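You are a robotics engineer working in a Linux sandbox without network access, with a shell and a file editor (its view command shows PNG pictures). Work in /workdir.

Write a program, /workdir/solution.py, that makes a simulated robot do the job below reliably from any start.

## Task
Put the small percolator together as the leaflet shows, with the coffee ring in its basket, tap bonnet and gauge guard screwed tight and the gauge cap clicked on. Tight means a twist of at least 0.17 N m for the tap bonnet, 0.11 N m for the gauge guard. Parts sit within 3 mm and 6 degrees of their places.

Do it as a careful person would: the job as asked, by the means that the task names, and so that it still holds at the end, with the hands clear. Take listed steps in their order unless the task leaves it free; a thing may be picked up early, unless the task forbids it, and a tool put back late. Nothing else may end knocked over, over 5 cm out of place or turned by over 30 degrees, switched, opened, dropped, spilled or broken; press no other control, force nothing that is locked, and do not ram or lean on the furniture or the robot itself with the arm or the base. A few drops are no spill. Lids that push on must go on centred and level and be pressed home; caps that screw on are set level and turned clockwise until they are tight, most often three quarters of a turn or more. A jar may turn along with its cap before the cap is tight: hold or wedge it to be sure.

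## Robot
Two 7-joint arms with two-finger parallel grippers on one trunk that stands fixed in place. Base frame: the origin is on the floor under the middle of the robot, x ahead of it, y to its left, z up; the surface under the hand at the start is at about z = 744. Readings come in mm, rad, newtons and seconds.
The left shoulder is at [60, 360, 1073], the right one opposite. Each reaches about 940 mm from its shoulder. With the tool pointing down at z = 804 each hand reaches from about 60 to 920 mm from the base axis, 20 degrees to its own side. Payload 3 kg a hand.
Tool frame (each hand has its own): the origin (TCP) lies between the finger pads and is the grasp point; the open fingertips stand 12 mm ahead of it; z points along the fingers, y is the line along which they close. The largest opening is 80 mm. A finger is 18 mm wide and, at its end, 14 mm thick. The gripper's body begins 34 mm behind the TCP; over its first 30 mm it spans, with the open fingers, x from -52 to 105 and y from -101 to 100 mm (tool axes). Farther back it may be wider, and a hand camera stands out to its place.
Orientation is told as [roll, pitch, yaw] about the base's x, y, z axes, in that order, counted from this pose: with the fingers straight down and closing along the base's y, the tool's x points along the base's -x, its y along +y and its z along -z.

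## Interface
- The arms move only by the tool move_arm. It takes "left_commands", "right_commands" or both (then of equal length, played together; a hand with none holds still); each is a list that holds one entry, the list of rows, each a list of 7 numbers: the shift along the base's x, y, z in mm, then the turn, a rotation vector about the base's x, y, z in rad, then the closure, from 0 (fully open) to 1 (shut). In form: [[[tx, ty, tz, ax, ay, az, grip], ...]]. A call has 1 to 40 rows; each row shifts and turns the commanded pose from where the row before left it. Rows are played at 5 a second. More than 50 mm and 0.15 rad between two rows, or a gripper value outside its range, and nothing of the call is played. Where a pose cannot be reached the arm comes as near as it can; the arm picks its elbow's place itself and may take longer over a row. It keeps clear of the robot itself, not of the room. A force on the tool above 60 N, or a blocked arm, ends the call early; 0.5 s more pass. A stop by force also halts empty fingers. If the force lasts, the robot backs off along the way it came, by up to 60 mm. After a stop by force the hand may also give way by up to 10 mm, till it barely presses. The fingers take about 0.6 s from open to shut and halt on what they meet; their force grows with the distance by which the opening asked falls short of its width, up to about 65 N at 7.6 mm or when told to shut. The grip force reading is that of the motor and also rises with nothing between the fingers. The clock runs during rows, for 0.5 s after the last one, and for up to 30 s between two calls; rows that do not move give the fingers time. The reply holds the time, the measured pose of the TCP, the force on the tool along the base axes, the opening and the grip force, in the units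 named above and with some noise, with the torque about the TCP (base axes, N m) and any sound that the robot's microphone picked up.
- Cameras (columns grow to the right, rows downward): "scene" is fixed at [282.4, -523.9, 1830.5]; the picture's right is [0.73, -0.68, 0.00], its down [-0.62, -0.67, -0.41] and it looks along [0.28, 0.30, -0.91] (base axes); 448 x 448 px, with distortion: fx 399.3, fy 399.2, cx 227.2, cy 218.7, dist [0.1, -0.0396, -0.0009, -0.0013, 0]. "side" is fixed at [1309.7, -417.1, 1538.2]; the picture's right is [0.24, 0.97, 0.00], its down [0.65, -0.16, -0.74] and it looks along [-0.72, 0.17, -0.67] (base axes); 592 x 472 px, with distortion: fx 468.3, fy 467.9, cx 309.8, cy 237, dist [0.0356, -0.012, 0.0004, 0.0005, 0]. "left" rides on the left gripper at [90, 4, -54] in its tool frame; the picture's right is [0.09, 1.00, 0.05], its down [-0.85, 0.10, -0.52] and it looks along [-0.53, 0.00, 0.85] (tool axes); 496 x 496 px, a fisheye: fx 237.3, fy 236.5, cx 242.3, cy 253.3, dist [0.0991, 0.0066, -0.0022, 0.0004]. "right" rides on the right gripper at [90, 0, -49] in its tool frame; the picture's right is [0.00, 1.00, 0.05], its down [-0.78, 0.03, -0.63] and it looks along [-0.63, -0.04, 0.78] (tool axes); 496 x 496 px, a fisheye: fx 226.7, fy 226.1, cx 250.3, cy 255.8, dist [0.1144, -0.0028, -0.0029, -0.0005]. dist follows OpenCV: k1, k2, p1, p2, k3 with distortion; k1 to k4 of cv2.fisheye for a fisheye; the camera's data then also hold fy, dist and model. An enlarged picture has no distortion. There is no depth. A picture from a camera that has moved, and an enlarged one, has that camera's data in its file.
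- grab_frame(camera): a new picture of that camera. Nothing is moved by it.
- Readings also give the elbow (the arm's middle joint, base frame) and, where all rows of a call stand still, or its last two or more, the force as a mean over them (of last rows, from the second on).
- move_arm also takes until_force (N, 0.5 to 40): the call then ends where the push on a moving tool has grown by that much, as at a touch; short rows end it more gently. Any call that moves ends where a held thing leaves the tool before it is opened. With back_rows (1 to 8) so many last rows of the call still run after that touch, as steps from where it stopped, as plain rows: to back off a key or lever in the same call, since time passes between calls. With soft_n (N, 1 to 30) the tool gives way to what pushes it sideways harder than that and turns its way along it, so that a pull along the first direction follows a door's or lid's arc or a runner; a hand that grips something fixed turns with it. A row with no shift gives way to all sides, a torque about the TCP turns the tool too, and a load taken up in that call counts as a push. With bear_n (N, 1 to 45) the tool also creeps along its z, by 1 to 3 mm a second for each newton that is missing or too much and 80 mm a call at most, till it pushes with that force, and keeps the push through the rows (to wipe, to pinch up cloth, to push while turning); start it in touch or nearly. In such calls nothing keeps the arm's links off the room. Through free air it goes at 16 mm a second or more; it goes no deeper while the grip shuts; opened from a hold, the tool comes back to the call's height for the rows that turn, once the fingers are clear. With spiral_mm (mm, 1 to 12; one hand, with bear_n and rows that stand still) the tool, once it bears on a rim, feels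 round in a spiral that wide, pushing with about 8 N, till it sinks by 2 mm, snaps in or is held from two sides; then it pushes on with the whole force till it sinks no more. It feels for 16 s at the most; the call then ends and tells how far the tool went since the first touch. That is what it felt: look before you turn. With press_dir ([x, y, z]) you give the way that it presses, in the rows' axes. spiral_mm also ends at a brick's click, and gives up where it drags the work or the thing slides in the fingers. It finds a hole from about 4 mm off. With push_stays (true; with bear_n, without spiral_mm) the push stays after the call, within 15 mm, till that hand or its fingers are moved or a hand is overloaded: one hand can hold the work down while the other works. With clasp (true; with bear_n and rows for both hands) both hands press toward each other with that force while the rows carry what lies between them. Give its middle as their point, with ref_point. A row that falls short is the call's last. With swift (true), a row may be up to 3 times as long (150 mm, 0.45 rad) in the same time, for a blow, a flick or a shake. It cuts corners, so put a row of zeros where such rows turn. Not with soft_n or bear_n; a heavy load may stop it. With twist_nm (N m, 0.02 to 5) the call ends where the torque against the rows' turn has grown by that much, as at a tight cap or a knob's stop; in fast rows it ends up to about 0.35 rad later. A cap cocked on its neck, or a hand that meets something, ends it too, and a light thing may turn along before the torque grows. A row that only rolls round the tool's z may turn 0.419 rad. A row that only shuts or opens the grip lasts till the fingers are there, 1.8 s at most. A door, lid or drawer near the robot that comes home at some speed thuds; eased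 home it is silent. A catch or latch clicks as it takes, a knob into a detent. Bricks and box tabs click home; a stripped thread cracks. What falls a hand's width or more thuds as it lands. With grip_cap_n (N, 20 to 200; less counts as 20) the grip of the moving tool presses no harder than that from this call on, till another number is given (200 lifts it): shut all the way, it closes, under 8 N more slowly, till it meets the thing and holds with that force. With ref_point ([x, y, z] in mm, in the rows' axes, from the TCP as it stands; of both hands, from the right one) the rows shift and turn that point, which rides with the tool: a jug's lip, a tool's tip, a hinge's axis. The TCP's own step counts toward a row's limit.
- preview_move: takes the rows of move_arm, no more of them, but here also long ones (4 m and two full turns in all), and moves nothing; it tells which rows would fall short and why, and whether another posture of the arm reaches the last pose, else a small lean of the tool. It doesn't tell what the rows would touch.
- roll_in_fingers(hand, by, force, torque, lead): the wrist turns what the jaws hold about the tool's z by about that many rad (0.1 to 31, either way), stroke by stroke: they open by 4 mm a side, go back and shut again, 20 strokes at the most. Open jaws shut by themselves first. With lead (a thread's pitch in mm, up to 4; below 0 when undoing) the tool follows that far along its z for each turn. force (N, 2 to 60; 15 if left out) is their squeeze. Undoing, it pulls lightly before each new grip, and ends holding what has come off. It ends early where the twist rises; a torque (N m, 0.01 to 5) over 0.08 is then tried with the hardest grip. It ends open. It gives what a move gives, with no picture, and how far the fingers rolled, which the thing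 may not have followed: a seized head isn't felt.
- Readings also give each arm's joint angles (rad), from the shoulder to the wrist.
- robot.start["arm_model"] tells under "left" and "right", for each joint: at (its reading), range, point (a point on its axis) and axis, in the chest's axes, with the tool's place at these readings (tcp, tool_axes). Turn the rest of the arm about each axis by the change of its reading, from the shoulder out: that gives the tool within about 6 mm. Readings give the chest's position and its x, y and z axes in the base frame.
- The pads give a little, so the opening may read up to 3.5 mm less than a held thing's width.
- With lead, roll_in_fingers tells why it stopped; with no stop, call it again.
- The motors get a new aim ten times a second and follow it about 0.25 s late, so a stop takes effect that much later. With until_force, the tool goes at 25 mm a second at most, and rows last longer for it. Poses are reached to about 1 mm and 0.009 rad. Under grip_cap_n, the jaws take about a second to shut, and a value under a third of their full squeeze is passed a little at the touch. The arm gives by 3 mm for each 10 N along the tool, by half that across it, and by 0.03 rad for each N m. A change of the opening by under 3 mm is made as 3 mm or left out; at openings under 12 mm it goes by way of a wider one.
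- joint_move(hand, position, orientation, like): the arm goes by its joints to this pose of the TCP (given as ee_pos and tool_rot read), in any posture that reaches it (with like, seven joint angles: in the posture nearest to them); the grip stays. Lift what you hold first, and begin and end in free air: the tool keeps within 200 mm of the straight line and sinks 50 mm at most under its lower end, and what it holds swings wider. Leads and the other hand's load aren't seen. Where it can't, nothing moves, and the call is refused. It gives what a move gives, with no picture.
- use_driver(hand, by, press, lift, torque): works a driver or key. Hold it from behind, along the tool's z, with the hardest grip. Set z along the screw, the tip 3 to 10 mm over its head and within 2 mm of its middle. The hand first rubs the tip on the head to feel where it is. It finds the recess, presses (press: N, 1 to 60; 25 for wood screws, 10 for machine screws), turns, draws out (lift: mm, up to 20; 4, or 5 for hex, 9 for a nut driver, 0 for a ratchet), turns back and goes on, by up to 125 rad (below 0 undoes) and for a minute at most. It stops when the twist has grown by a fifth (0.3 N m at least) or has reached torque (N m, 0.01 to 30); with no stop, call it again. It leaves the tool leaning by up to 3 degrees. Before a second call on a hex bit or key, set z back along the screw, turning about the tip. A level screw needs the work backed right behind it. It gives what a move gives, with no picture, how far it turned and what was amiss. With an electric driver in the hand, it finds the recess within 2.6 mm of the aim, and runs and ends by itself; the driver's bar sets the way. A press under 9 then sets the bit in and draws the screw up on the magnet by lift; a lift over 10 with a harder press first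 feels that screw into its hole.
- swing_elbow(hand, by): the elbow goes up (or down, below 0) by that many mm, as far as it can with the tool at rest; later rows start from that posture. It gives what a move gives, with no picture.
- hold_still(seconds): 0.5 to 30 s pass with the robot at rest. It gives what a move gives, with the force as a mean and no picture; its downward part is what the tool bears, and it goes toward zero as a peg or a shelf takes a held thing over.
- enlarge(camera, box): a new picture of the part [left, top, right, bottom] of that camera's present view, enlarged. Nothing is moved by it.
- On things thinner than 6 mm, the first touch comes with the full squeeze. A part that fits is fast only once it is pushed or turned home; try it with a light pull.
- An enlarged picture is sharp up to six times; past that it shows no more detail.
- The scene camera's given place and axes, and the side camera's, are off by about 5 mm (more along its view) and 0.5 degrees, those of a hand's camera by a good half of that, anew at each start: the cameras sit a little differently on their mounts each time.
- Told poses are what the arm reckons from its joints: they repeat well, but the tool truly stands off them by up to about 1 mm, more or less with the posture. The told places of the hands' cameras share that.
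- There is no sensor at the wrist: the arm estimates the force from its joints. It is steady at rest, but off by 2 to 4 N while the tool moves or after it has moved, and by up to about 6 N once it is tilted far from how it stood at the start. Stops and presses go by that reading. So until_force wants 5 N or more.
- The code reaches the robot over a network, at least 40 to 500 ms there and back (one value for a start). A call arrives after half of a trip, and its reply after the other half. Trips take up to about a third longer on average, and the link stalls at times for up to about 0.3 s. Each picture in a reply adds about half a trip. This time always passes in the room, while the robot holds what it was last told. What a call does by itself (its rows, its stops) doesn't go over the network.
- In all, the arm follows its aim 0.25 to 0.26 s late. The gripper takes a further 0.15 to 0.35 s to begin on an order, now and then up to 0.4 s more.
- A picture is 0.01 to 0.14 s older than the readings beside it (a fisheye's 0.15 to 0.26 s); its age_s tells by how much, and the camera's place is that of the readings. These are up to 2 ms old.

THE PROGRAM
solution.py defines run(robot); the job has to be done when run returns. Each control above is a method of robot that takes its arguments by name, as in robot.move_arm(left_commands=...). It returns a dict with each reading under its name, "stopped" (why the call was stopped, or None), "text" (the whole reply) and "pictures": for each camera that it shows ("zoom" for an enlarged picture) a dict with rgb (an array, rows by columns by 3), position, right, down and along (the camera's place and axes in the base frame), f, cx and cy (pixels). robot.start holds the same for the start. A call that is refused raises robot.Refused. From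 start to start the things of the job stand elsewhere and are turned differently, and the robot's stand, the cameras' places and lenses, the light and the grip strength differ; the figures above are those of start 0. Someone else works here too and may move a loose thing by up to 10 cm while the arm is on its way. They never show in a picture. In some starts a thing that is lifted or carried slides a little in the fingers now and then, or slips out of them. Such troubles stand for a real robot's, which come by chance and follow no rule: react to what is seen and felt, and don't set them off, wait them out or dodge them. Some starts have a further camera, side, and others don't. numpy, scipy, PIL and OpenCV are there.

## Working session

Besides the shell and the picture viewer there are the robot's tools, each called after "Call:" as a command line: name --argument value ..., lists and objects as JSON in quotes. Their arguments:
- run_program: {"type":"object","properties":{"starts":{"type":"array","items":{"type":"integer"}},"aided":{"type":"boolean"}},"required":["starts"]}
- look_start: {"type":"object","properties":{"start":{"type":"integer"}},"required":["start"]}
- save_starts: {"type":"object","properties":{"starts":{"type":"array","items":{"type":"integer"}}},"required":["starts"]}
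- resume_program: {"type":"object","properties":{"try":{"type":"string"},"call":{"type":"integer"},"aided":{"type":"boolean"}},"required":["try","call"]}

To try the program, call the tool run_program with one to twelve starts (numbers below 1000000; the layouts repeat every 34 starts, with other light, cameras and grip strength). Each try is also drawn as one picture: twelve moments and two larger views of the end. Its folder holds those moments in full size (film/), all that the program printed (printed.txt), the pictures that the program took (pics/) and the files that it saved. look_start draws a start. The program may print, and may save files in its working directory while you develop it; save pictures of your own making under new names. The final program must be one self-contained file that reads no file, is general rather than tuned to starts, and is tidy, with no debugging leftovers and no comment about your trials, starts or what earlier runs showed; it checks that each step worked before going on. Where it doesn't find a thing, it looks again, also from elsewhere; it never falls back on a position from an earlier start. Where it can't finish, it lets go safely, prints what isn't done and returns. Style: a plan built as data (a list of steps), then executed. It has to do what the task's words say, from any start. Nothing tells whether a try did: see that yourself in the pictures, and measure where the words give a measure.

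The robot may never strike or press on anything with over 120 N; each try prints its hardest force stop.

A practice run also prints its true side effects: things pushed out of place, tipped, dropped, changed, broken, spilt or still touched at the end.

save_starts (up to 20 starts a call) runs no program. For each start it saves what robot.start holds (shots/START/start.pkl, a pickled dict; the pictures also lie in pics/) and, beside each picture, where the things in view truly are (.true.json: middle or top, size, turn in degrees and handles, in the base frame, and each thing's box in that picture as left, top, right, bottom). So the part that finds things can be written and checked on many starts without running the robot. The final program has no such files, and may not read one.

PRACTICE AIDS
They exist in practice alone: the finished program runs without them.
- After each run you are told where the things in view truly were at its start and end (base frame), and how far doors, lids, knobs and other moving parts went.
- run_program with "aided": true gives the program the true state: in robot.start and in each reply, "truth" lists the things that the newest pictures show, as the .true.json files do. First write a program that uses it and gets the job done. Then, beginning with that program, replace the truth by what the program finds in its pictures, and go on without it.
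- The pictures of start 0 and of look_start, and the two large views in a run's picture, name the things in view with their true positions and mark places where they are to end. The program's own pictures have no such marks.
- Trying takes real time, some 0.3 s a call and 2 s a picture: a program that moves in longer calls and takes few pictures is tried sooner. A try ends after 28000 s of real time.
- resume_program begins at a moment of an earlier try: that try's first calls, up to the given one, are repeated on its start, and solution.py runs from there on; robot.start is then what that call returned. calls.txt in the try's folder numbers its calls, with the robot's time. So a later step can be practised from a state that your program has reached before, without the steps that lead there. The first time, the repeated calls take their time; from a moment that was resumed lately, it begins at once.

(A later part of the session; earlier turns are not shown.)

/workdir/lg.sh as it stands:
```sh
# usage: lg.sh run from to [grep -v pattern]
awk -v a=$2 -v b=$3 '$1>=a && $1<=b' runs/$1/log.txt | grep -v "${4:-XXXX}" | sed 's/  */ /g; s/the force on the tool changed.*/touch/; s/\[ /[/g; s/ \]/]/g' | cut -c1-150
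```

```bash
cd /workdir && sh lg.sh 054_start117 270 365 "refine\|suspect\|examine\|tray" | cut -c1-220
```

```text
 271 427 pot percolator m 0.83 s 0.27 d [0.5 -0.4 0.4] lean 0.0 err [-1.1 -0.5 0.9] #140
 271 427 plumb seat cup m 0.77 s 0.58 d [-0.1 -0.6 -0.1] lean 1.1 err [-0.3 0.2 0.8] #141
 271 427 TRUE [1.12 1.04 74.] tilt 0 yaw 165.0 pot [787.65 28.89 738.] -76.0
 271 427 STEP fit tap spring
 271 427 plan left direct [15. 0. 22.] [-0. -0. 22.] 11.33
 272 430 travel left [603.85 395.09 923.26] [15. 0. 22.]
 276 434 travel left [603.85 395.09 818.26] [15. 0. 22.]
 280 437 plan left direct [15. 0. 22.] [-0. 0. 22.] 8.8
 282 443 at tap spring m 0.83 s 0.94 d [-1.3 -0.1 1.] lean 0.0 err [-0.8 -0.1 -0.4] #149
 283 446 shut gap 14.8 miss [-1.13 -0.44 0.]
 284 446 held tap spring m 0.04 s 0.94 d [-0.2 -0.2 -0.3] lean 0.6 err [-0.9 -0.2 -0.4] #150
 287 449 trails 0.09 tap spring m 0.31 s 1.00 d [-1.1 2. 2.1] lean 6.4 err [-2.1 2.1 30.4] #151
 287 449 TROUBLE the tap spring is not seen in the fingers
 288 451 plan left direct [-165. 0. 22.] [-0. 0. 22.] 9.93
 289 454 travel left [605.47 395.18 923.26] [-165. 0. 22.]
 306 467 plan left direct [-150. 0. 22.] [0. 0. 22.] 13.53
 306 467 travel left [608.8 397.5 923.26] [-150. 0. 22.]
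 309 475 travel left [608.8 397.5 818.26] [-150. 0. 22.]
 312 477 plan left direct [15. 0. 22.] [-0. -0. 22.] 17.38
 312 477 travel left [603.65 394.34 923.26] [15. 0. 22.]
 314 493 travel left [603.65 394.34 818.26] [15. 0. 22.]
 317 495 FIND tap spring [604.92 394.68 741.12] 180.0
 317 495 travel left [691.01 420.32 973.26] [15. 0. 0.]
 320 498 plan left direct [-165. 0. 22.] [-0. -0. 22.] 11.5
 320 498 travel left [605.75 395.06 923.26] [-165. 0. 22.]
 322 507 travel left [605.75 395.06 818.26] [-165. 0. 22.]
 327 513 at tap spring m 0.77 s 0.93 d [-0.8 -0. 0.7] lean 0.0 err [-0.5 0.5 -0.3] #171
 329 517 shut gap 14.8 miss [1.67 -0.01 0.]
 330 517 held tap spring m 0.79 s 0.88 d [-0.3 0.1 -0.2] lean 1.4 err [0.6 0.6 -0.7] #172
 331 519 travel left [658.47 -3.63 917.73] [15. 0. 23.]
 334 526 held tap spring m 0.78 s 1.00 d [-0. -0. -0.1] lean 0.3 err [-0.3 -0.4 -0.5] #173
 336 526 pot percolator m 0.63 s 0.89 d [-0.6 -0.1 0.] lean 0.0 err [-1.7 -0.3 0.9] #174
 336 526 travel left [657.95 -3.82 875.82] [15. 0. 23.]
 338 529 held tap spring m 0.58 s 1.00 d [0.2 -0.1 -0.1] lean 0.2 err [0.2 -0.2 -0.6] #175
 338 529 pot percolator m 0.75 s 0.47 d [0.3 0.1 -0.4] lean 0.0 err [-1.5 -0.2 0.5] #176
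 338 529 onto seat cup m 0.66 s 0.45 d [0.4 0.1 -0.5] lean 0.7 err [-0.5 0.1 -0.] #177
 339 532 > move_arm stopped in row 10 (left hand): touch
 339 532 lowered to 109.98 floor 96.88 off [-0.15 0.05] F [0.3 1.8 3.]
 340 532 held tap spring m 0.76 s 0.99 d [0. 0. 0.] lean 0.2 err [0.1 0.2 -0.8] #178
 340 532 TRUE [2.09 0.79 111.] tilt 1 yaw 24.0 pot [787.65 28.89 738.] -76.0
 340 532 BLOCKED 110.03
 341 534 travel left [657.99 -3.71 917.53] [15. 0. 23.]
 343 535 held tap spring m 0.78 s 1.00 d [-0.1 0. -0.] lean 0.1 err [0.1 0.7 -0.2] #179
 345 535 pot percolator m 0.61 s 0.90 d [-0.3 0.3 0.3] lean 0.0 err [-1.8 0.1 0.9] #180
 345 535 travel left [657.66 -3.47 875.87] [15. 0. 23.]
 347 537 held tap spring m 0.60 s 1.00 d [0. 0. -0.1] lean 0.5 err [0.1 -0.2 -0.4] #181
 347 537 pot percolator m 0.68 s 0.48 d [0.3 -0.1 -0.5] lean 0.0 err [-1.5 -0. 0.4] #182
 347 537 onto seat cup m 0.60 s 0.44 d [0.4 0. -0.2] lean 0.4 err [-0.1 0.4 -0.3] #183
 348 542 lowered to 97.27 floor 96.77 off [0.6 0.07] F [1.6 2.5 3.4]
 349 542 held tap spring m 0.75 s 0.84 d [0.1 0. 0.1] lean 0.3 err [0.4 0.1 -0.8] #184
 349 542 TRUE [2.09 0.79 98.] tilt 2 yaw 24.0 pot [787.65 28.89 738.] -76.0
 352 546 trails 0.32 tap spring m -0.01 s 1.00 d [-0. 0.1 -0.] lean 0.4 err [0.3 -0.5 35.1] #185
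 353 546 pot percolator m 0.73 s 0.49 d [-0.2 -0.2 0.2] lean 0.0 err [-1.7 -0.2 0.7] #186
 353 546 inspect tap spring m 0.46 s 0.57 d [0.1 -0.4 -1.2] lean 0.1 err [0.3 -0.7 -0.6] #187
 353 546 off [0.04 0.38 -0.41] 0.1
 353 546 TRUE [1.85 -0.18 90.] tilt 1 yaw 22.0 pot [787.65 28.89 738.] -76.0
 353 546 STEP fit bonnet
 353 546 plan left direct [38. 0. 28.] [-120. 0. -67.] 18.52
 354 555 travel left [569.48 388.76 923.26] [38. 0. 28.]
 362 565 travel left [569.48 388.76 818.26] [38. 0. 28.]
 365 567 plan left direct [39. 0. 28.] [-120. 0. -66.] 16.77
```

```bash
cd /workdir && sh lg.sh 054_start119 125 200 "refine\|suspect\|examine\|tray" | cut -c1-260
```

```text
 125 123 held stem spring m 0.54 s 1.00 d [-0.1 0. 0.1] lean 0.5 err [0. -0.5 -0.5] #65
 125 123 pot percolator m 0.68 s 0.04 d [-0.1 0.1 0.4] lean 0.0 err [-1.1 0.7 1.1] #66
 125 123 onto pump stem m 0.71 s 0.50 d [-0.1 -0.1 0.1] lean 0.1 err [-0.6 -0.3 -0.3] #67
 126 131 lowered to 178.55 floor 179.58 off [0.2 0.06] F [-0.4 -0.9 -1.1]
 127 131 held stem spring m 0.57 s 0.78 d [-0.2 -0. 0.] lean 0.6 err [-0.5 0.1 -0.6] #68
 127 131 TRUE [1.34 0.64 179.] tilt 0 yaw 72.0 pot [741.39 -181.48 741.] -95.0
 130 134 trails 0.03 stem spring m 0.06 s 0.98 d [-2.2 3.9 -0.2] lean 0.7 err [-2.8 4.1 77.7] #69
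 132 134 pot percolator m 0.54 s 0.96 d [-0.2 0. -0.3] lean 0.0 err [-1.3 0.7 0.7] #70
 132 134 inspect stem spring m 0.47 s 0.56 d [-0.1 -0.6 -2.7] lean 0.1 err [-0.2 0.3 -1.9] #71
 132 134 off [0.02 0.6 -0.89] 0.06
 132 134 TRUE [1.34 0.64 133.] tilt 0 yaw 72.0 pot [741.39 -181.48 741.] -95.0
 132 134 STEP fit basket
 132 134 plan right direct [45. 0. 15.] [0. 0. 15.] 9.2
 133 137 travel right [658.99 228.82 926.73] [45. 0. 15.]
 137 141 travel right [658.99 228.82 828.94] [45. 0. 15.]
 140 144 plan right direct [45. 0. 15.] [0. 0. 15.] 6.08
 142 147 at basket m 0.62 s 0.91 d [0.1 0. -0.1] lean 0.0 err [-0.3 -0.4 0.9] #79
 143 150 shut gap 17.2 miss [0.21 0.2 -0.]
 144 150 held basket m 0.61 s 0.82 d [-0.2 0. 0.] lean 0.4 err [0.3 0. 0.7] #80
 145 152 > move_arm stopped in row 4 (right hand): the held thing left the tool; the commanded pose is now the measured one
 145 152 TROUBLE the right arm was held up on its way (stopped in row 4 (right hand): the held thing left the tool; the commanded pose is now the meas
 147 154 FIND basket [660.6 229.9 825.7] 180.0
 149 163 travel left [720.77 292.2 976.73] [45. 0. 0.]
 152 167 plan right direct [225. 0. -15.] [180. 0. -15.] 10.31
 154 175 travel right [659.92 228.2 926.73] [225. 0. -15.]
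 160 186 travel right [659.92 228.2 829.69] [225. 0. -15.]
 164 188 plan right direct [225. 0. -15.] [180. 0. -15.] 6.49
 166 192 at basket m 0.66 s 0.86 d [-0.1 0. 0.2] lean 0.0 err [-0.5 -0. 1.1] #91
 167 194 shut gap 17.2 miss [-0.31 0.1 0.]
 168 194 held basket m 0.70 s 0.79 d [0.2 -0. 0.] lean 0.2 err [-0.5 0.1 1.2] #92
 169 196 travel right [739.88 -255.63 1052.84] [-90. -0. -15.]
 170 198 > move_arm stopped in row 4 (right hand): the held thing left the tool; the commanded pose is now the measured one
 170 198 TROUBLE the right arm was held up on its way (stopped in row 4 (right hand): the held thing left the tool; the commanded pose is now the meas
 172 200 FIND basket [664.1 207.7 860.4] 180.0
 172 200 travel right [584.91 161.86 976.73] [210. 0. 0.]
 175 202 plan right direct [240. 0. -15.] [180. 0. -15.] 9.72
 176 205 travel right [664.03 225.99 926.73] [240. 0. -15.]
 181 208 travel right [664.03 225.99 830.61] [240. 0. -15.]
 185 210 plan right direct [240. 0. -15.] [180. 0. -15.] 6.58
 187 214 at basket m 0.66 s 0.86 d [0.1 0. 0.1] lean 0.0 err [-1. 0.2 1.] #103
 188 216 shut gap 17.5 miss [0.34 -0.67 0.]
 189 216 held basket m 0.68 s 0.81 d [0.3 0.1 0.2] lean 0.2 err [-1. 0. 1.1] #104
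 190 218 travel right [739.84 -255.58 1052.68] [-90. 0. -15.]
 198 234 held basket m 0.71 s 0.88 d [-0. -0. -1.4] lean 0.1 err [0.1 -0.5 1.2] #105
 200 234 pot percolator m 0.41 s 0.69 d [-1. 0.5 -1.] lean 0.0 err [-1.4 -1. -0.2] #106
 200 234 travel right [740.4 -180.54 1011.09] [-90. 0. -15.]
```

```bash
cd /workdir && sh lg.sh 054_start116 490 720 "refine\|suspect\|examine\|tray" | cut -c1-200
```

```text
 490 798 pot percolator m 0.50 s 0.66 d [-0.4 -0.1 -0.2] lean 0.0 err [-0.7 0.1 -0.9] #251
 491 798 pot percolator m 0.51 s 0.49 d [-0.6 0.1 1.] lean 0.0 err [-1.3 0.3 0.1] #252
 491 798 inspect bonnet m 0.60 s 1.00 d [0.2 0.2 0.1] lean 0.8 err [-1. -0.2 0.2] #253
 491 798 off [-0.33 0.09 0.09] 0.78
 491 798 TRUE [0.14 0.28 89.] tilt 0 yaw -132.0 pot [627.94 17.63 742.] -34.0
 491 798 STEP fit gauge guard
 501 816 REPOSED right [[-0.84 -0.5 -0.01 2.35 -0. 1.3 0.]] [0.58 0.22 0.22]
 501 816 plan right direct [-29. 0. -42.] [135. 0. 51.] 18.3
 502 825 travel right [361.05 -74.72 928.98] [-29. 0. -42.]
 514 832 FIND gauge guard [260.48 -18.51 757.82] 120.0
 514 832 travel right [199.28 11.63 978.98] [-30. 0. 0.]
 524 842 plan right direct [102. 0. -42.] [150. -0. 47.] 16.78
 524 842 travel right [265.61 129.36 928.98] [102. 0. -42.]
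 527 859 travel right [265.61 129.36 823.98] [102. 0. -42.]
 530 861 FIND gauge guard [289.51 16.54 750.5] 180.0
 530 861 travel right [271.88 99.71 978.98] [105. 0. 0.]
 539 867 travel right [325.23 -99.41 1078.98] [105. 0. 0.]
 546 875 plan right direct [90. 0. -42.] [135. 0. 48.] 14.57
 546 875 travel right [184.52 -154.09 928.98] [90. 0. -42.]
 549 882 travel right [184.52 -154.09 823.98] [90. 0. -42.]
 552 884 plan right direct [90. 0. -42.] [135. 0. 51.] 12.99
 554 889 at gauge guard m 0.30 s 1.00 d [0.1 -0.1 -0.] lean 93.6 err [-14.1 455.8 -49.7] #280
 555 893 shut gap 0.0 miss [-0.32 0.06 -0.]
 558 895 trails 0.27 gauge guard m 0.29 s 1.00 d [1.8 0.6 0.6] lean 93.5 err [-454.6 -12.4 -3.4] #281
 558 895 TROUBLE the gauge guard is not between the fingers
 559 898 plan right direct [90. 0. -42.] [135. -0. 52.] 17.95
 560 908 travel right [180.39 -155.64 928.98] [90. 0. -42.]
 563 909 travel right [180.39 -155.64 823.98] [90. 0. -42.]
 567 911 plan right direct [90. 0. -42.] [135. 0. 52.] 18.79
 569 924 at gauge guard m 0.15 s 1.00 d [-0. -0.3 -1.5] lean 93.9 err [-6.9 457. -51.8] #287
 569 924 TROUBLE the gauge guard was not where the hand came down
 570 926 FIND gauge guard [178.96 -266.99 762.88] 180.0
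 574 935 travel left [257.93 -224.98 978.98] [30. 0. 0.]
 588 947 plan right direct [104. 0. -42.] [135. 0. 45.] 14.19
 593 962 travel right [312.34 -142.53 928.98] [104. 0. -42.]
 604 969 plan right direct [101. 0. -42.] [135. -0. 53.] 18.52
 604 969 travel right [351.68 -198.43 928.98] [101. 0. -42.]
 609 984 travel right [351.68 -198.43 823.98] [101. 0. -42.]
 612 987 plan right direct [101. 0. -42.] [135. -0. 53.] 15.75
 614 998 at gauge guard m 0.15 s 1.00 d [0.2 0.2 -1.4] lean 94.9 err [1. 278.5 -55.2] #308
 615 1002 shut gap 0.0 miss [-0.62 -0.8 -0.]
 618 1004 trails 0.30 gauge guard m 0.32 s 1.00 d [-3.7 -0.2 1.1] lean 93.7 err [-277. -54.7 -12.8] #309
 618 1004 TROUBLE the gauge guard is not between the fingers
 619 1007 plan right RELAY [101. 0. 0.] [15. 0. 5.] 5.88
 620 1014 travel right [353.77 -200.44 928.98] [101. 0. 0.]
 631 1018 plan right direct [-78. 0. -42.] [150. 0. 50.] 20.23
 631 1018 travel right [368.67 -271.05 928.98] [-78. 0. -42.]
 634 1036 travel right [368.67 -271.05 823.98] [-78. 0. -42.]
 637 1039 plan right direct [-78. 0. -42.] [150. 0. 48.] 15.93
 639 1051 at gauge guard m 0.27 s 1.00 d [-0.3 0. -0.5] lean 89.5 err [-34.3 -277. -55.1] #325
 639 1051 TROUBLE the gauge guard was not where the hand came down
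 640 1053 FIND gauge guard [345.17 -156.65 753.75] 180.0
 640 1053 travel right [402.02 -219.87 978.98] [-45. 0. 0.]
 646 1056 plan right direct [101. 0. -42.] [135. -0. 52.] 18.24
 646 1056 travel right [310.07 -68.05 928.98] [101. 0. -42.]
 650 1073 travel right [310.07 -68.05 823.98] [101. 0. -42.]
 657 1076 plan right direct [102. 0. -48.] [135. 0. 41.] 14.01
 657 1076 travel right [311.14 -25.58 928.98] [102. 0. -48.]
 660 1082 travel right [311.14 -25.58 823.98] [102. 0. -48.]
 663 1084 plan right direct [101. 0. -48.] [135. -0. 42.] 12.35
 665 1088 at gauge guard m 0.27 s 1.00 d [0.3 -0.1 -3.1] lean 88.5 err [178.7 276.3 -45.1] #338
 665 1088 TROUBLE the gauge guard was not where the hand came down
 666 1090 FIND gauge guard [342.34 -136.61 766.82] 180.0
 666 1090 travel right [324.71 -53.44 978.98] [105. 0. 0.]
 675 1094 travel right [378.06 -252.56 1078.98] [105. 0. 0.]
 691 1100 plan right direct [45. 0. 0.] [90. 0. -0.] 3.93
 691 1100 travel right [636.15 -197.53 904.45] [45. 0. 0.]
 694 1112 plan right direct [45. 0. 0.] [90. 0. -0.] 0.8
 696 1116 at gauge guard m 0.79 s 0.77 d [0.4 0. -0.4] lean 0.0 err [0. 0.6 0.3] #354
 697 1119 shut gap 20.4 miss [0.32 -0.19 0.]
 698 1119 held gauge guard m 0.69 s 0.71 d [-0. 0.1 -0.2] lean 0.1 err [-0.7 0.5 0.2] #355
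 699 1121 travel right [659.72 -97.12 997.53] [90. 0. 0.]
 702 1125 held gauge guard m 0.56 s 1.00 d [0.4 -0.1 -0.4] lean 0.4 err [-0.2 -0.1 -0.1] #356
 704 1125 pot percolator m 0.65 s 0.52 d [-0.8 -1.2 0.7] lean 0.0 err [-0.9 -0.1 0.8] #357
 704 1125 travel right [660.93 -98.56 956.64] [90. 0. 0.]
 706 1128 held gauge guard m 0.58 s 1.00 d [0.2 0. -0.1] lean 0.2 err [-0.5 0.4 -0.4] #358
 706 1128 pot percolator m 0.61 s 0.39 d [-0. 0. -0.] lean 0.0 err [-0.9 -0.1 0.8] #359
 707 1131 lowered to 86.3 floor 84.5 off [-0.65 0.57] F [-1.2 1.9 3.8]
 708 1131 held gauge guard m 0.62 s 1.00 d [-0.6 -0.1 0.] lean 0.5 err [-0.1 0.5 0.5] #360
 708 1131 TRUE [2.48 0.04 86.5] tilt 0 yaw 68.0 pot [627.52 17.9 742.] -33.0
 711 1134 trails 0.68 gauge guard m 0.26 s 1.00 d [-0.2 2.2 0.1] lean 1.1 err [-0.5 1.8 39.1] #361
 712 1134 pot percolator m 0.50 s 0.25 d [-1.1 0.1 -0.3] lean 0.0 err [-2.9 1.6 0.5] #362
 712 1134 inspect gauge guard m 0.70 s 1.00 d [-0.5 0.1 -0.1] lean 0.4 err [-0.7 -0.7 0.9] #363
 712 1134 off [0.19 -0.42 -0.05] 0.36
 712 1134 TRUE [2.48 0.04 86.5] tilt 0 yaw 68.0 pot [627.52 17.9 742.] -33.0
 712 1134 STEP screw gauge guard 0.11
 713 1137 travel right [661.11 -99.62 992.88] [145. 0. 15.]
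 715 1140 centre gauge guard m 0.62 s 1.00 d [-1. -1. 0.1] lean 0.0 err [-0.7 -0.2 1.] #364
 715 1140 TRUE [2.48 0.04 86.5] tilt 0 yaw 68.0 pot [627.52 17.9 742.] -33.0
 716 1140 pot percolator m 0.53 s 0.44 d [-0. -0.1 0.8] lean 0.0 err [-0.9 2.2 1.3] #365
 718 1143 centre gauge guard m 0.59 s 1.00 d [0.6 0. -0.5] lean 0.0 err [-0.1 -0.2 0.5] #366
 718 1143 TRUE [2.48 0.04 86.5] tilt 0 yaw 68.0 pot [627.52 17.9 742.] -33.0
 720 1150 stroke 80 grip 20 F [0.1 -0.7 0.1] T -0.05 twist -0.01
```

```bash
cd /workdir && grep -n "guard" runs/054_start116/log.txt | head -40 | cut -c1-200; cat dev/i_scout.py
```

```text
40:  47   41     examine gauge guard m 0.47 s 1.00 d [ 0.9 -0.6 -0.1] lean 0.0 err [-0.3  0.8  1.3] #33
41:  48   41     examine gauge guard m 0.12 s 1.00 d [ 0.8 -1.2 -0.1] lean 0.0 err [11.6 79.9 -2.6] #34
42:  49   41     examine gauge guard m 0.31 s 0.79 d [-0.5 -0.4  0. ] lean 87.9 err [-304.1 -103.5  -54. ] #35
43:  50   41     examine gauge guard m 0.20 s 0.80 d [-2.3  1.  -0.1] lean 85.9 err [ 17.3   5.9 -50. ] #36
44:  51   41     examine gauge guard m 0.13 s 0.94 d [ 2.3 -1.2 -0.1] lean 89.4 err [-22.6  48.8 -54. ] #37
52:  66   41     examine gauge guard m 0.48 s 0.91 d [-0.1  0.6  0. ] lean 0.0 err [-0.4  0.7  1.4] #45
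53:  67   41     examine gauge guard m 0.48 s 1.00 d [0.3 0.1 0. ] lean 0.0 err [-0.4  0.7  1.4] #46
54:  68   41     examine gauge guard m 0.04 s 0.43 d [0.6 0.  0. ] lean 0.0 err [-79.2  96.9  -2.5] #47
55:  69   41     examine gauge guard m 0.77 s 0.45 d [-1.6 -0.8  0.1] lean 98.8 err [-276.5  -14.   -54. ] #48
56:  69   41 SCENE table 743.98 percolator [-1.1 -0.6  2. ] basket tray [-1.9 -0.9  2. ] lid tray [-1.9  2.6  2. ] leaflet [751. 284. 744.] pump stem [-1.3 -0.9  0.9] basket [-1.1 -0.4  0.8] bonnet [-
141: 145  179     suspect gauge guard m 0.35 s 0.81 d [ 5.8  1.6 -0.6] lean 97.4 err [-270.7  -12.4  -54.6] #94
142: 146  179     examine gauge guard m 0.41 s 0.76 d [ 5.3  0.4 -0.8] lean 96.3 err [-271.2  -13.6  -54.7] #95
145: 148  182     suspect gauge guard m 0.13 s 0.78 d [-1.3  3.6  1. ] lean 99.9 err [-277.8  -10.4  -53. ] #97
146: 149  182     examine gauge guard m 0.45 s 0.85 d [ 3.4  3.8 -3.6] lean 89.2 err [-273.1  -10.3  -57.6] #98
320: 335  511     suspect gauge guard m 0.29 s 1.00 d [ 3.8 -0.8  0.5] lean 96.7 err [-272.8  -13.8  -53.5] #191
321: 336  511     examine gauge guard m 0.26 s 1.00 d [ 0.8 -0.2 -0. ] lean 98.4 err [-275.7  -13.2  -54. ] #192
324: 339  511     examine gauge guard m 0.49 s 0.41 d [ 0.2  0.6 -0. ] lean 92.8 err [-321.2  147.1  -54. ] #195
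325: 340  511     examine gauge guard m 0.30 s 0.80 d [ 0.5 -0.2  0. ] lean 101.6 err [-306.4  100.8  -53.9] #196
326: 341  511     examine gauge guard m 0.30 s 0.72 d [-0.3  0.6  0. ] lean 91.4 err [-271.5   97.7  -54. ] #197
455: 491  798 STEP fit gauge guard
459: 506  832     suspect gauge guard m -0.01 s 1.00 d [-0.2 -0.4 -0. ] lean 92.9 err [-321.4  146.7  -54. ] #254
460: 507  832     examine gauge guard m 0.07 s 1.00 d [3.4 5.6 0.1] lean 93.0 err [-317.8  152.7  -53.9] #255
461: 509  832     examine gauge guard m 0.39 s 1.00 d [0.1 0.8 0. ] lean 0.0 err [-319.7  184.8   -2.5] #256
462: 510  832     examine gauge guard m 0.21 s 1.00 d [ 1.  -0.9 -0. ] lean 0.0 err [-340.6  176.4   -2.6] #257
463: 511  832     examine gauge guard m 0.21 s 1.00 d [ 0.6 -5.  -0.1] lean 0.0 err [-387.7  160.8   -2.6] #258
464: 512  832     examine gauge guard m 0.28 s 1.00 d [-0.1 -0.9  0. ] lean 91.0 err [-454.4  243.   -54. ] #259
465: 513  832     examine gauge guard m 0.27 s 1.00 d [-0.1  1.1  0.1] lean 88.8 err [-454.3  230.4  -53.8] #260
466: 514  832     examine gauge guard m 0.25 s 1.00 d [-0.  -0.5  0. ] lean 90.0 err [-454.2  241.1  -53.9] #261
467: 514  832 FIND gauge guard [260.48 -18.51 757.82] 120.0
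469: 521  842     examine gauge guard m 0.40 s 0.64 d [-0.  -0.1 -0.1] lean 0.0 err [-371.7   70.5   -2.7] #262
470: 522  842     examine gauge guard m 0.16 s 0.90 d [-0.6  0.6 -0.1] lean 0.0 err [-384.    88.1   -2.6] #263
471: 523  842     examine gauge guard m 0.30 s 0.69 d [-0.8  1.2  0.3] lean 0.0 err [-372.7   88.4   -1.6] #264
472: 524  842     examine gauge guard m 0.62 s 1.00 d [ 1.4 -0.2 -2.9] lean 88.9 err [-359.4  273.5  -57.1] #265
478: 530  861     refine gauge guard m 0.12 s 1.00 d [-3.9  4.6  0.1] lean 86.2 err [-363.3  278.1  -57. ] #268
479: 530  861 FIND gauge guard [289.51  16.54 750.5 ] 180.0
481: 534  867     examine gauge guard m 0.20 s 1.00 d [-1.3  2.8 -0. ] lean 0.0 err [-360.   246.8   -2.6] #269
482: 535  867     examine gauge guard m 0.11 s 1.00 d [-0.4  1.1  0. ] lean 0.0 err [-349.9  304.9   -2.5] #270
483: 536  867     examine gauge guard m 0.15 s 1.00 d [-0.4  1.8  0. ] lean 0.0 err [-343.3  273.    -2.5] #271
484: 537  867     examine gauge guard m 0.40 s 1.00 d [0.7 0.6 0.5] lean 99.2 err [-326.2  203.8  -52. ] #272
485: 538  867     examine gauge guard m 0.24 s 1.00 d [ 0.7  1.9 -0. ] lean 89.7 err [-336.5  255.6  -52.8] #273
# ---------------------------------------------------------------- getting about and looking

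class Scout:
    """Moves the hands about and keeps the scene up to date."""

    def __init__(self, robot):
        self.robot, self.scene, self.hunches = robot, Scene(TABLE), {}
        self.hands = [Hand(robot, side) for side in ("left", "right")]
        self.planner = Planner(self.hands, self.scene)

    def other(self, hand):
        return self.hands[hand is self.hands[0]]

    def berth(self, hand):
        """Where a hand waits out of the way."""
        bearing = 0.85 * np.sign(hand.chain.shoulder[1])
        return Stance(vec(*(hand.chain.shoulder + 400 * level(bearing))[:2], self.scene.table + HIGH), bearing)

    def way(self, hand, start, goal):
        load = load_of(hand.part, hand.held) if hand.part else finger_points(hand.gap, hand.gap)
        return route(hand.chain, self.scene.relief(), start, goal, load)

    def travel(self, hand, goal):
        way = [goal] if hand.offset(goal) < 10 else self.way(hand, hand.stance, goal)
        if not way:
            via = replace(self.berth(hand), yaw=0.0).shifted(vec(150, -hand.chain.shoulder[1], 0))
            legs = self.way(hand, hand.stance, via), self.way(hand, via, goal)
            if not all(legs):
                raise Trouble(f"the {hand.side} hand has no free way")
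            way = legs[0] + legs[1]
        if min((stance.p[1] - self.other(hand).aim.p[1]) * np.sign(hand.chain.shoulder[1]) for stance in way) < 430:
            self.park(self.other(hand))
        D.log("  travel", hand.side, goal.p, np.degrees(goal.angles).round())  #D
        hand.follow(way)

    def park(self, hand):
        if hand.offset(self.berth(hand)) > 30:
            way = self.way(hand, hand.stance, self.berth(hand))
            if not way:
                raise Trouble(f"the {hand.side} hand has no free way")
            hand.follow(way)

    def unwind(self):
        """Takes an arm whose shoulder has swung over back to its usual posture, high up and far from the work."""
        for hand in self.hands:
            if abs(hand.joints[0, 2]) > 1.3 and not hand.part:
                berth = self.berth(hand).shifted(80 * UP)
                with suppress(Trouble):
                    self.park(hand)
                with suppress(Trouble):
                    self.park(self.other(hand))
                    hand.follow([hand.stance.shifted((berth.p[2] - hand.aim.p[2]) * UP)])
                    hand.repose(berth)

    def visit(self, point, height, tried):
        """Takes a hand to where it sees the point from a new side."""
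        hand, stance = self.planner.lookout(vec(*point[:2], self.scene.table), height, tried)
        self.travel(hand, stance)
        tried.append(hand.pose.out(hand.bracket.p))
        return hand

    def survey(self):
        """Finds the pot, the trays, the leaflet and all parts."""
        scene, tried = self.scene, []
        for hand in self.hands:
            calibrated = hand.calibrate()
            if hand.aim.p[2] < TABLE + HIGH or not calibrated:
                hand.shift(max(TABLE + HIGH - hand.aim.p[2], 30) * UP)
            calibrated or hand.calibrate()
        views = [hand.frame() for hand in self.hands]
        views += [View(picture) for name, picture in self.robot.start["pictures"].items() if name in ("scene", "side")]
        for point in ((600, 200), (600, -400), (750, -100), None):
            if scene.sketch(views):
                break
            if not point:
                raise Trouble("the pot, the trays and the leaflet were not all found")
            views.append(self.visit(point, HIGH, tried).frame())
        D.scene(scene)  #D
        pot = [hand.zoom(scene.cloud(POT), 20) for hand in self.hands]
        scene.level(pot, [scene.poses[POT]])
        for index, tray in enumerate(TRAYS):
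            hand = self.visit(scene.poses[tray].p, HIGH, [])
            pot.append(hand.zoom(scene.cloud(POT)))
            sure = scene.level(pot, [scene.poses[POT]])
            frame = hand.frame()
            for name in (tray, "leaflet"):
                scene.refine(name, [frame], 10)
            self.search(hand, [name for name in PARTS if PARTS[name].tray == index], scene.poses[tray].p, 300, frame)
            tried.append(frame.eye)
        if not sure:
            self.find_pot(pot, 20)
        for name in PARTS:
            if name not in scene.poses and not self.find(name, scene.poses[TRAYS[PARTS[name].tray]].p, 300, tried):
                raise Trouble(f"the {name} was not found")
        scene.turn_trays()
        D.scene(scene)  #D

    def find_pot(self, views, radius):
        """Seeks the pot within this radius from one side after another, till its place and its turn are sure."""
        scene, last, tried = self.scene, self.scene.poses[POT], [view.eye for view in views]
        for _ in range(4):
            views = views[-1:] + [self.visit(last.p, HIGH + 30, tried).zoom(last.out(SHAPES[POT].cloud), radius)]
            places = last.p + lattice(*[span(-radius, radius, 8)] * 2, [0])
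            if scene.level(views, scan(POT_BODY, places, [ORIGIN], views, 7, 2)) and len(views) > 1:
                return
        raise DeadEnd("the pot with its tap and gauge was not found")

    def examine(self, hand, name, pose, reach=4):
        view = hand.zoom(pose.out(SHAPES[name].cloud), reach + 6)
        fit = self.scene.fit(name, pose, [view], reach, spin=True)
        D.fit("examine", name, fit, pose)  #D
        return fit

    def spot(self, hand, name, areas):
        """Seeks a part in these (view, middle, radius); notes it if an enlarged view bears it out, or else as a hunch."""
        scene, best, pose = self.scene, self.hunches.get(name, [LIKELY])[0], None
        unlikely = 0.0 if PARTS[name].tippy or name in scene.last else 0.12
        for rests, handicap in ((STANDING, 0.0), (SHAPES[name].lying, unlikely)):
            if rests and best < SURE:
                fits = [scene.fit(name, guess, [view], 5) for view, middle, radius in areas
                        for guess in scene.guesses(name, [view], middle, radius, rests, 5 if len(areas) == 1 else 2)]
                for fit in sorted(fits, key=lambda fit: -fit.likeness(0.75))[:3]:
                    if fit.likeness(0.75) > 0.15 and fit.sight > 0.4 and best < SURE:
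                        fit = self.examine(hand, name, fit.pose)
                        score = fit.likeness(0.35) - handicap
                        if score > best and fit.sight > (0.4 if score > SEEN else 0.65):
                            best, pose = score, fit.pose
        if best > SEEN:
            scene.note(name, pose)
            self.hunches.pop(name, None)
        elif pose:
            self.hunches[name] = best, pose

    def search(self, hand, names, middle, radius, frame=None):
        """Seeks these parts in a circle from where the hand is: first all of it at once, then piece by piece."""
        middle, names = vec(*middle[:2], self.scene.table), sorted(names, key=lambda name: -SHAPES[name].size)
        pieces = [(middle + 0.7 * radius * way, 0.5 * radius) for way in [AXIS, *level(np.arange(6) * pi / 3)]]
        for circles in [[(middle, radius)]] + [pieces] * (radius > 200):
            names = [name for name in names if name not in self.scene.poses]
            areas = [(frame or hand.frame() if size > 200 else hand.zoom(at + circle(size, 20), 20), at, size)
                     for at, size in circles if names]
            for name in names:
                self.spot(hand, name, areas)

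    def find(self, name, near, radius, tried=()):
        """Seeks a part from one place after another, first around the given point; at last it follows its best hunch."""
        tried, scene = list(tried), self.scene
        around = sorted((scene.poses[thing].p for thing in (POT, *TRAYS)), key=lambda point: norm(point - near))
        D.log("FIND", name, near, radius)  #D
        for middle, size, height in ([(near, radius, CLEAR + 50), (near, 300, HIGH), (near, radius, CLEAR + 50)]
                                     + [(point, 350, HIGH) for point in around]):
            missing = [other for other in PARTS if other not in scene.poses]
            self.search(self.visit(middle, height, tried), missing, middle, size)
            if name in scene.poses:
                return True
        if name in self.hunches:
            _, pose = self.hunches.pop(name)
            fit = self.examine(self.visit(pose.out(SHAPES[name].middle), CLEAR, []), name, pose)
            if fit.likeness(0.35) > LIKELY:
                scene.note(name, fit.pose)
        return name in scene.poses

    def review(self, hand, point, sought):
        """Checks what stands around a point and seeks, once, what is gone; tells whether all was in its place."""
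        frame, scene = hand.frame(), self.scene
        before = {name: pose for name, pose in scene.loose().items() if name not in sought}
        for tray in TRAYS:
            if norm((scene.poses[tray].p - point)[:2]) < 260:
                scene.refine(tray, [frame], 3)
        for name, pose in before.items():
            fit = scene.fit(name, pose, [frame], 3) if norm((pose.p - point)[:2]) < 260 else best_of([])
            if fit.sight > 0.6 and (fit.likeness(0.75) < SEEN or norm(fit.pose.p - pose.p) > 4):
                D.fit("suspect", name, fit, pose)  #D
                fit = self.examine(hand, name, pose)
                if fit.match > SEEN:
                    scene.note(name, fit.pose)
                elif fit.match < FAINT and fit.sight > 0.5:
                    scene.forget(name)
                    sought.add(name)
        for name, pose in before.items():
            self.search(hand, [name], pose.p, SHOVE)
        for name, pose in before.items():
            name in scene.poses or self.find(name, pose.p, SHOVE, [frame.eye])
        return (norm(hand.pose.p - frame.tool.p) < 2
                and all(name in scene.poses and norm(scene.poses[name].p - pose.p) < 6 for name, pose in before.items()))
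```

```bash
cd /workdir && cat dev/g_scene.py dev/d_vision.py
```

```text
# ---------------------------------------------------------------- what stands where

TABLE = 740.0  # the table's rough height, till it is measured
SHOVE = 120.0  # how far someone else may have moved a part


class Scene:
    """The poses of the things as last seen, the parts that sit in the pot, and where missing ones last were."""

    def __init__(self, table):
        self.table, self.poses, self.seated, self.last = table, {}, [], {}

    def loose(self):
        return {name: pose for name, pose in self.poses.items() if name in PARTS and name not in self.seated}

    def cloud(self, name):
        return self.poses[name].out(SHAPES[name].cloud)

    def forget(self, name):
        self.last[name] = self.poses.pop(name).p

    def things(self, *without):
        return [(SHAPES[name], pose) for name, pose in self.poses.items() if name not in without]

    def relief(self, *without):
        return Relief(self.table, [pose.out(shape.cloud) for shape, pose in self.things(*without)])

    def note(self, name, pose):
        """Parts that sit in the pot go with it."""
        for part in self.seated if name == POT else ():
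            self.poses[part] = pose @ self.poses[POT].inverse() @ self.poses[part]
        self.poses[name] = pose

    def note_with_pot(self, name, pose):
        """Notes a part that is fast on the pot, and so tells where the pot stands."""
        self.note(POT, self.poses[POT].shifted((pose.p - self.seat(PARTS[name], 0).p) * (1, 1, 0)))
        self.note(name, pose)

    def seat(self, part, height):
        return self.poses[POT] @ Pose(part.seat + height * UP)

    def at_seat(self, part, pose):
        return norm(self.seat(part, 0).into(pose.p)[:2]) < 12 and pose.p[2] > self.table + 50

    def depth(self, part, pose=None):
        """The height of a part's foot in the pot, if it is at its seat."""
        pose = pose or self.poses[part.name]
        return pose.p[2] - self.poses[POT].p[2] if self.at_seat(part, pose) else np.inf

    def wedged(self, part):
        return part.push and part.name in self.poses and self.depth(part) < part.inside

    def off_trays(self, points):
        """How far each point lies outside the nearest tray."""
        return np.min([np.full(len(points), np.inf)] + [np.abs(self.poses[name].into(points)[:, :2]).max(1) - 138
                                                        for name in TRAYS if name in self.poses], 0)

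    def ground(self, middle, radius, step):
        """Points on the table and the trays' floors."""
        points = lattice(*[span(-radius, radius, step)] * 2, [0])
        points = points[norm(points) <= radius] + vec(*middle[:2], self.table)
        return points + np.multiply.outer(self.off_trays(points) < 0, TRAY_FLOOR * UP)

    def free_spots(self, part):
        """The roomiest spots on the trays and between them, at some distance from each other."""
        ends = [self.poses[name].p for name in TRAYS]
        points = self.ground(np.mean(ends, 0), 650, 12)
        off, between = self.off_trays(points), cKDTree(along(*ends, 10)).query(points)[0] < 110
        points = points[(off < -part.shape.radius - 20) | (off > part.shape.radius + 15) & between]
        others = np.concatenate([pose.out(shape.cloud[::5]) for shape, pose in self.things(part.name)])
        others = others[others[:, 2] > self.table + TRAY_FLOOR + 3]
        tall = others[others[:, 2] > self.table + 35]
        room = np.minimum(cKDTree(others[:, :2]).query(points[:, :2])[0] - part.shape.radius,
                          cKDTree(tall[:, :2]).query(points[:, :2])[0] / 3)
        spots, least = [], 0.4 * room.max()
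        while len(spots) < 8 and room.max() >= least:
            spots.append(points[room.argmax()])
            room[norm(points - spots[-1]) < 70] = -np.inf
        return np.array(spots)

    def fit(self, name, guess, views, reach, spin=False):
        """Fits a thing that rests on the table or a tray."""
        shape = SHAPES[name]
        if guess.lean > 0.3:
            doubt, turns = (reach, reach, 1.5, 0.08, 0.08, 0.15), 1
        else:
            swing = 0.3 if shape.spins > 1 else reach / 150 * (len(shape.pieces) > 1)
            doubt, turns = (reach, reach, 0.8 * (name not in TRAYS), 0, 0, swing), shape.spins if spin else 1
        return best_of(Fitting(shape, guess @ upright(AXIS, 2 * pi * k / turns), views, doubt, self.things(name)).solve(reach)
                       for k in range(turns))

    def refine(self, name, views, reach, least=SEEN):
        """Notes a better pose for a known thing if these views show it; tells whether they do."""
        fit = self.fit(name, self.poses[name], views, reach, spin=True)
        D.fit("refine", name, fit, self.poses[name])  #D
        if fit.match > least:
            self.note(name, fit.pose)
        return fit.match > least

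    def level(self, views, near):
        """Fits the pot near one of these poses, and by the empty pot the table's height; tells if its turn is sure."""
        empty = not self.seated
        body = best_of(Fitting(POT_BODY, pose, views, (8, 8, 8 * empty, 0, 0, 0)).solve(10) for pose in near)
        turns = [upright(AXIS, yaw) for yaw in span(0, 2 * pi, 0.04)]
        turned = max((Fitting(POT_FITTINGS, guess, views, (2, 2, 2 * empty, 0, 0, 0.04)).solve(4)
                      for guess in scan(POT_FITTINGS, body.pose.p[None], turns, views, 2, 6)),
                     key=lambda fit: (fit.match - 0.12) * fit.count)
        fit = Fitting(SHAPES[POT], turned.pose, views, (3, 3, 3 * empty, 0, 0, 0.02)).solve(3)
        D.fit("level %.2f %d" % (turned.match, turned.count), POT, fit, fit.pose, None, TAP)  #D
        if fit.match > 0.15:
            self.table = fit.pose.p[2]
            self.note(POT, fit.pose)
            for name in {*TRAYS, "leaflet"} & set(self.poses):
                self.poses[name] = self.poses[name].shifted((self.table - self.poses[name].p[2]) * UP)
        return turned.match > FAINT and turned.count > 300

    def sketch(self, views):
        """Roughly finds the pot, the trays at its sides and the leaflet behind; tells whether all are known."""
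        self.level(views, scan(POT_BODY, self.ground(vec(650, -100), 520, 8), [ORIGIN], views, 7, 3))
        for name, beside, way in ((TRAYS[0], POT, (-50, 300)), (TRAYS[1], POT, (-80, -300)), ("leaflet", TRAYS[0], (260, 0))):
            if beside in self.poses:
                guesses = self.guesses(name, views, self.poses[beside].p[:2] + way, 280, STANDING, 4)
                fit = best_of((self.fit(name, guess, views, 13) for guess in guesses), 1)
                D.fit("sketch", name, fit, fit.pose)  #D
                if fit.likeness(1) > 0.22:
                    self.note(name, fit.pose)
        return {POT, *TRAYS, "leaflet"} <= set(self.poses)

    def turn_trays(self):
        """A tray's outline is the same four ways round; the part in its first holder tells which it is."""
        for tray, part in zip(TRAYS, ("pump stem", "gauge guard")):
            holder = SHAPES[tray].pieces[-2].at.p
            self.poses[tray] = min((self.poses[tray] @ upright(AXIS, k * pi / 2) for k in range(4)),
                                   key=lambda pose: norm(pose.out(holder) - self.poses[part].p))

    def guesses(self, name, views, middle, radius, rests, count):
        """Where in this circle the thing may be, by these views."""
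        shape = SHAPES[name]
        step = 0.75 * np.sqrt(shape.size)
        places = self.ground(middle, radius, step)
        if shape.size > 100:
            places[:, 2] = self.table
        poses = []
        for lean, roll in np.radians(rests):
            axes = turn(vec(0, lean, 0)) @ turn(roll * UP)
            foot = -axes @ shape.middle * (1, 1, 0) - (shape.cloud @ axes[2]).min() * UP if lean else AXIS
            yaws = np.arange(0, 2 * pi, 1.6 * step / shape.size) if lean else shape.yaws
            poses += [upright(AXIS, yaw) @ Pose(foot, axes) for yaw in yaws]
        if shape.size < 100:
            places = places[self.relief(name, *TRAYS).lack(places[:, None], 6, 0) < 0.5]
            places = places[views[0].shows(places + poses[0].out(shape.middle), self.things(name, *TRAYS))]
        return scan(shape, places, poses, views, 0.6 * step, count)


# ---------------------------------------------------------------- vision

RANDOM = np.random.default_rng(0)
FAINT, LIKELY, SEEN, SURE = 0.3, 0.35, 0.48, 0.6  # grades of how well a picture bears out a shape


class View:
    """A picture with its camera; `covers` are the (shape, pose) pairs that block its sight."""

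    def __init__(self, picture, mount=ORIGIN, covers=()):
        axes = np.c_[picture["right"], picture["down"], picture["along"]]
        self.camera = Pose(np.array(picture["position"], float), Rotation.from_matrix(axes).as_matrix()) @ mount
        self.eye, self.rgb, self.covers = self.camera.p, picture["rgb"], list(covers)
        self.focal, self.centre = vec(picture["f"], picture.get("fy", picture["f"])), vec(picture["cx"], picture["cy"])
        self.fisheye, self.dist = picture.get("model") == "fisheye", picture.get("dist")
        self.size, self.fields, self.tool = np.array(self.rgb.shape[1::-1]), {}, None

    def project(self, points):
        x, y, z = np.moveaxis(self.camera.into(points).astype(np.float32), -1, 0)
        if self.fisheye:
            r = np.hypot(x, y) + 1e-6
            angle = np.arctan2(r, z).clip(0, 1.4)
            scale = angle * np.polyval(np.float32([*self.dist[::-1], 1]), angle * angle) / r
        else:
            scale = 1 / z.clip(1)
            if self.dist is not None:
                square = ((x * x + y * y) * scale * scale).clip(0, 1)
                scale *= 1 + square * (float(self.dist[0]) + square * float(self.dist[1]))
        return np.stack([x * scale, y * scale], -1) * np.float32(self.focal) + np.float32(self.centre)

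    def shows(self, points, things=()):
        """Which points lie in the picture and behind none of the covers and things."""
        shown = (np.abs(self.project(points) - self.size / 2) < self.size / 2 - 3).all(1)
        shown &= unit(points - self.eye) @ self.camera.axis > 0.5
        for shape, pose in self.covers + list(things):
            shown[shown] = ~shape.hides(pose.into(self.eye), pose.into(points[shown]))
        return shown

    def scale(self, point):
        """Pixels to the mm at this point."""
        return self.focal[0] / max(norm(point - self.eye), 30)

    @cached_property
    def colours(self):
        """For each colour a map, from 0 to 1, of where it shows."""
        r, g, b = np.log(np.moveaxis(self.rgb, 2, 0) + np.float32(8))
        yellow, bright = (r + g) / 2 - b, self.rgb.max(2) / np.float32(np.percentile(self.rgb.max(2), 80) + 1)
        margins = {"blue": [b - r - 0.15], "warm": [r - b - 0.12], "red": [r - g - 0.34],
                   "gold": [yellow - 0.28, 0.55 - r + g], "black": [0.55 - bright, yellow + 0.25],
                   "grey": [0.25 - np.abs(yellow - 0.03), bright - 0.35]}
        return {colour: (0.5 + 5 * np.min(margin, 0)).clip(0, 1) for colour, margin in margins.items()}

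    def colour(self, colour, points):
        return cv2.remap(self.colours[colour], self.project(points), None, cv2.INTER_LINEAR)

    @cached_property
    def contours(self):
        """At each edge pixel, the edge's direction as a doubled angle, weighted by its strength."""
        image = cv2.GaussianBlur(np.sqrt(self.rgb.astype(np.float32) + 6), (0, 0), 0.9)
        dx, dy = cv2.Scharr(image, -1, 1, 0), cv2.Scharr(image, -1, 0, 1)
        doubled = np.sum((dx + 1j * dy) ** 2, 2)
        slope = np.sqrt(doubled)
        slope /= max(np.percentile(np.abs(slope[self.rgb.max(2) > 12]), 30), 0.5)
        edges = cv2.Canny(np.int16(30 * slope.real), np.int16(30 * slope.imag), 70, 130, L2gradient=True) > 0
        crisp = cv2.morphologyEx(np.abs(slope), cv2.MORPH_TOPHAT, np.ones((7, 7))) / 4.5
        doubled *= edges * crisp ** 3 / (1 + crisp ** 3) / (np.abs(doubled) + 1e-6)
        return np.dstack([doubled.real, doubled.imag]).astype(np.float32)

    def field(self, blur):
        grade = round(2 * np.log2(np.clip(blur, 1, 20)))
        if grade not in self.fields:
            blur = 2 ** (grade / 2)
            spread = cv2.GaussianBlur(self.contours, (0, 0), blur) * np.float32(2.6 * blur)
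            self.fields[grade] = spread / np.maximum(np.hypot(spread[..., :1], spread[..., 1:]), 1)
        return self.fields[grade]

    def match(self, points, tangents, blur):
        """From -1 to 1: how well the picture's edges bear out each of these rows of edge points."""
        at = self.project(points)
        dx, dy = np.moveaxis(self.project(points + tangents) - at, -1, 0)
        seen = cv2.remap(self.field(blur), at, None, cv2.INTER_LINEAR)
        return (seen[..., 0] * (dy * dy - dx * dx) - 2 * seen[..., 1] * dx * dy) / (dx * dx + dy * dy + 1e-9)


@dataclass(frozen=True)
class Fit:
    pose: Pose
    match: float  # the share of the edges in sight that the pictures bear out
    sight: float  # the share of the edges that are in sight
    count: int = 0       # their number
    colour: float = 1.0  # less than 1 if the shape's colours do not show

    def likeness(self, weight):
        """The match, with this weight given to the colours."""
        return self.match * (1 - weight * (1 - self.colour))


def best_of(fits, weight=0.0):
    return max(fits, key=lambda fit: fit.likeness(weight), default=Fit(ORIGIN, 0.0, 0.0))


def edges_in_sight(shape, pose, view, things):
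    points, tangents = shape.edges(pose.into(view.eye))
    shown = view.shows(pose.out(points), things)
    return points[shown], tangents[shown], shown.mean() if len(shown) else 0.0


class Fitting:
    """Seeks the pose near a guess at which a shape's edges lie on those of the views.

    `doubt` tells how far it may shift along and turn about each axis of the frame `about`.
    A change holds these six amounts as multiples of the doubt."""

    def __init__(self, shape, guess, views, doubt, things=(), about=None):
        self.shape, self.views, self.things, self.doubt = shape, views, things, np.array(doubt, float)
        self.about = about or Pose(guess.out(shape.middle))
        self.within = self.about.inverse() @ guess

    def pose(self, change):
        change = change * self.doubt
        pose = self.about @ Pose(change[:3], turn(change[3:])) @ self.within
        return Pose(pose.p, turn(rotvec(pose.R)))

    def gather(self, change):
        """Takes the edges in sight, and how far a change moves each of them across the picture."""
        pose, self.edges, self.sight, self.count, effects = self.pose(change), [], 0.0, 0, []
        for view in self.views:
            points, tangents, share = edges_in_sight(self.shape, pose, view, self.things)
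            if len(points) > 8:
                every, self.sight, self.count = ceil(len(points) / 200), max(self.sight, share), self.count + len(points)
                points, tangents = points[::every], tangents[::every]
                across = unit(np.cross(tangents, points - pose.into(view.eye)))
                self.edges.append((view, points, tangents, across, view.scale(pose.out(points).mean(0))))
                across = across @ pose.R.T @ self.about.R
                effects.append(np.c_[across, np.cross(self.about.into(pose.out(points)), across)] * self.doubt)
        self.effect = np.concatenate(effects) if effects else None
        return bool(effects)

    def matches(self, changes, blur):
        changes = changes * self.doubt
        R = self.about.R @ turn(changes[:, 3:])
        p, R = self.about.out(changes[:, :3]) + R @ self.within.p, (R @ self.within.R).transpose(0, 2, 1)
        return np.concatenate([view.match(p[:, None] + points @ R, tangents @ R, blur * scale)
                               for view, points, tangents, _, scale in self.edges], 1)

    def polish(self, change):
        """Draws each edge to the nearest one in its picture."""
        pose, steps, weights, misses = self.pose(change), span(-3, 3, 0.5)[:, None], [], []
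        for view, points, tangents, across, scale in self.edges:
            width = max(self.shape.rough, 1 / scale)
            seen = view.match(pose.out(points + width * steps[..., None] * across), tangents @ pose.R.T, width * scale / 2)
            seen = seen.clip(1e-3) ** 2 * np.exp(-steps ** 2 / 4)
            weights.append(0.15 * np.sqrt(seen.max(0)) / width ** 2)
            misses.append(width * np.sum(seen * steps, 0) / seen.sum(0))
        pull, hold = self.effect.T * np.concatenate(weights), 2 / (2 + change ** 2)
        return change + np.linalg.solve(pull @ self.effect + np.diag(hold), pull @ np.concatenate(misses) - hold * change)

    def coloured(self, pose):
        shares = [1.0]
        for colour, points in self.shape.spots:
            points, seen = pose.out(points), []
            for view in self.views:
                shown = view.shows(points + 13 * unit(view.eye - points), [*self.things, (self.shape, pose)])
                seen += list(view.colour(colour, points[None])[0][shown])
            shares += [np.mean(seen) / 0.5] if len(seen) > 2 else []
        return min(shares)

    def solve(self, reach):
        """`reach` is how far off the edges may be; a random search narrows down from there."""
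        best = np.zeros((1, 6))
        for stage, radius in enumerate(np.geomspace(reach, 0.4, 3 + ceil(2.2 * np.log(reach / 0.4)))):
            if stage % 3 == 0 and not self.gather(best[0]):
                return Fit(self.pose(best[0]), 0.0, 0.0)
            firmness = self.effect.T @ self.effect * 4 / len(self.effect) / radius ** 2 + np.eye(6) * reach / radius
            jumps = RANDOM.multivariate_normal(np.zeros(6), np.linalg.inv(firmness), 90 if stage else 300)
            parents = np.r_[best, np.zeros((1, 6))]
            changes = np.r_[parents, np.resize(parents, jumps.shape) + jumps]
            match = self.matches(changes, max(self.shape.rough, 0.35 * radius)).mean(1)
            best = changes[np.argsort(0.012 * np.log1p(changes ** 2).sum(1) - match)[:7]]
        change = best[0]
        for _ in range(5):
            change = self.polish(change)
        match = float(self.matches(change[None], self.shape.rough).mean())
        return Fit(self.pose(change), match, self.sight, self.count, self.coloured(self.pose(change)))


def scan(shape, places, rests, views, blur, count):
    """The best few of all the poses made of one of the places and one of the rests."""
    total = np.zeros((len(rests), len(places)))
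    for view in views:
        known = {}
        for row, rest in zip(total, rests):
            middles = places + rest.out(shape.middle)
            eyes = (view.eye - middles) @ rest.R
            keys = np.rint(np.c_[5 * unit(eyes), 2 * np.log(norm(eyes))]) @ (1, 16, 256, 4096)
            for key in np.unique(keys):
                group = np.flatnonzero(keys == key)[:30000]
                if key not in known:
                    points, tangents = shape.edges(shape.middle + eyes[group].mean(0))
                    some = np.linspace(0, len(points) - 1, 48 * bool(len(points))).astype(int)
                    known[key] = points[some], tangents[some]
                points, tangents = known[key]
                if not len(points):
                    continue
                row[group] += view.match(places[group, None] + rest.out(points), tangents @ rest.R.T,
                                         blur * view.scale(middles[group[0]])).mean(1)
                for colour, spots in shape.spots:
                    row[group] += view.colour(colour, places[group, None] + rest.out(spots)).mean(1).clip(0, 0.6)
    found = []
    for _ in range(min(count, total.size)):
        i, j = np.unravel_index(total.argmax(), total.shape)
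        found.append(rests[i].shifted(places[j]))
        for row, rest in zip(total, rests):
            if np.trace(rest.R.T @ rests[i].R) > 2.4:
                row[norm(places - places[j]) < max(4 * blur, 0.4 * shape.radius)] = -9
    return found
```

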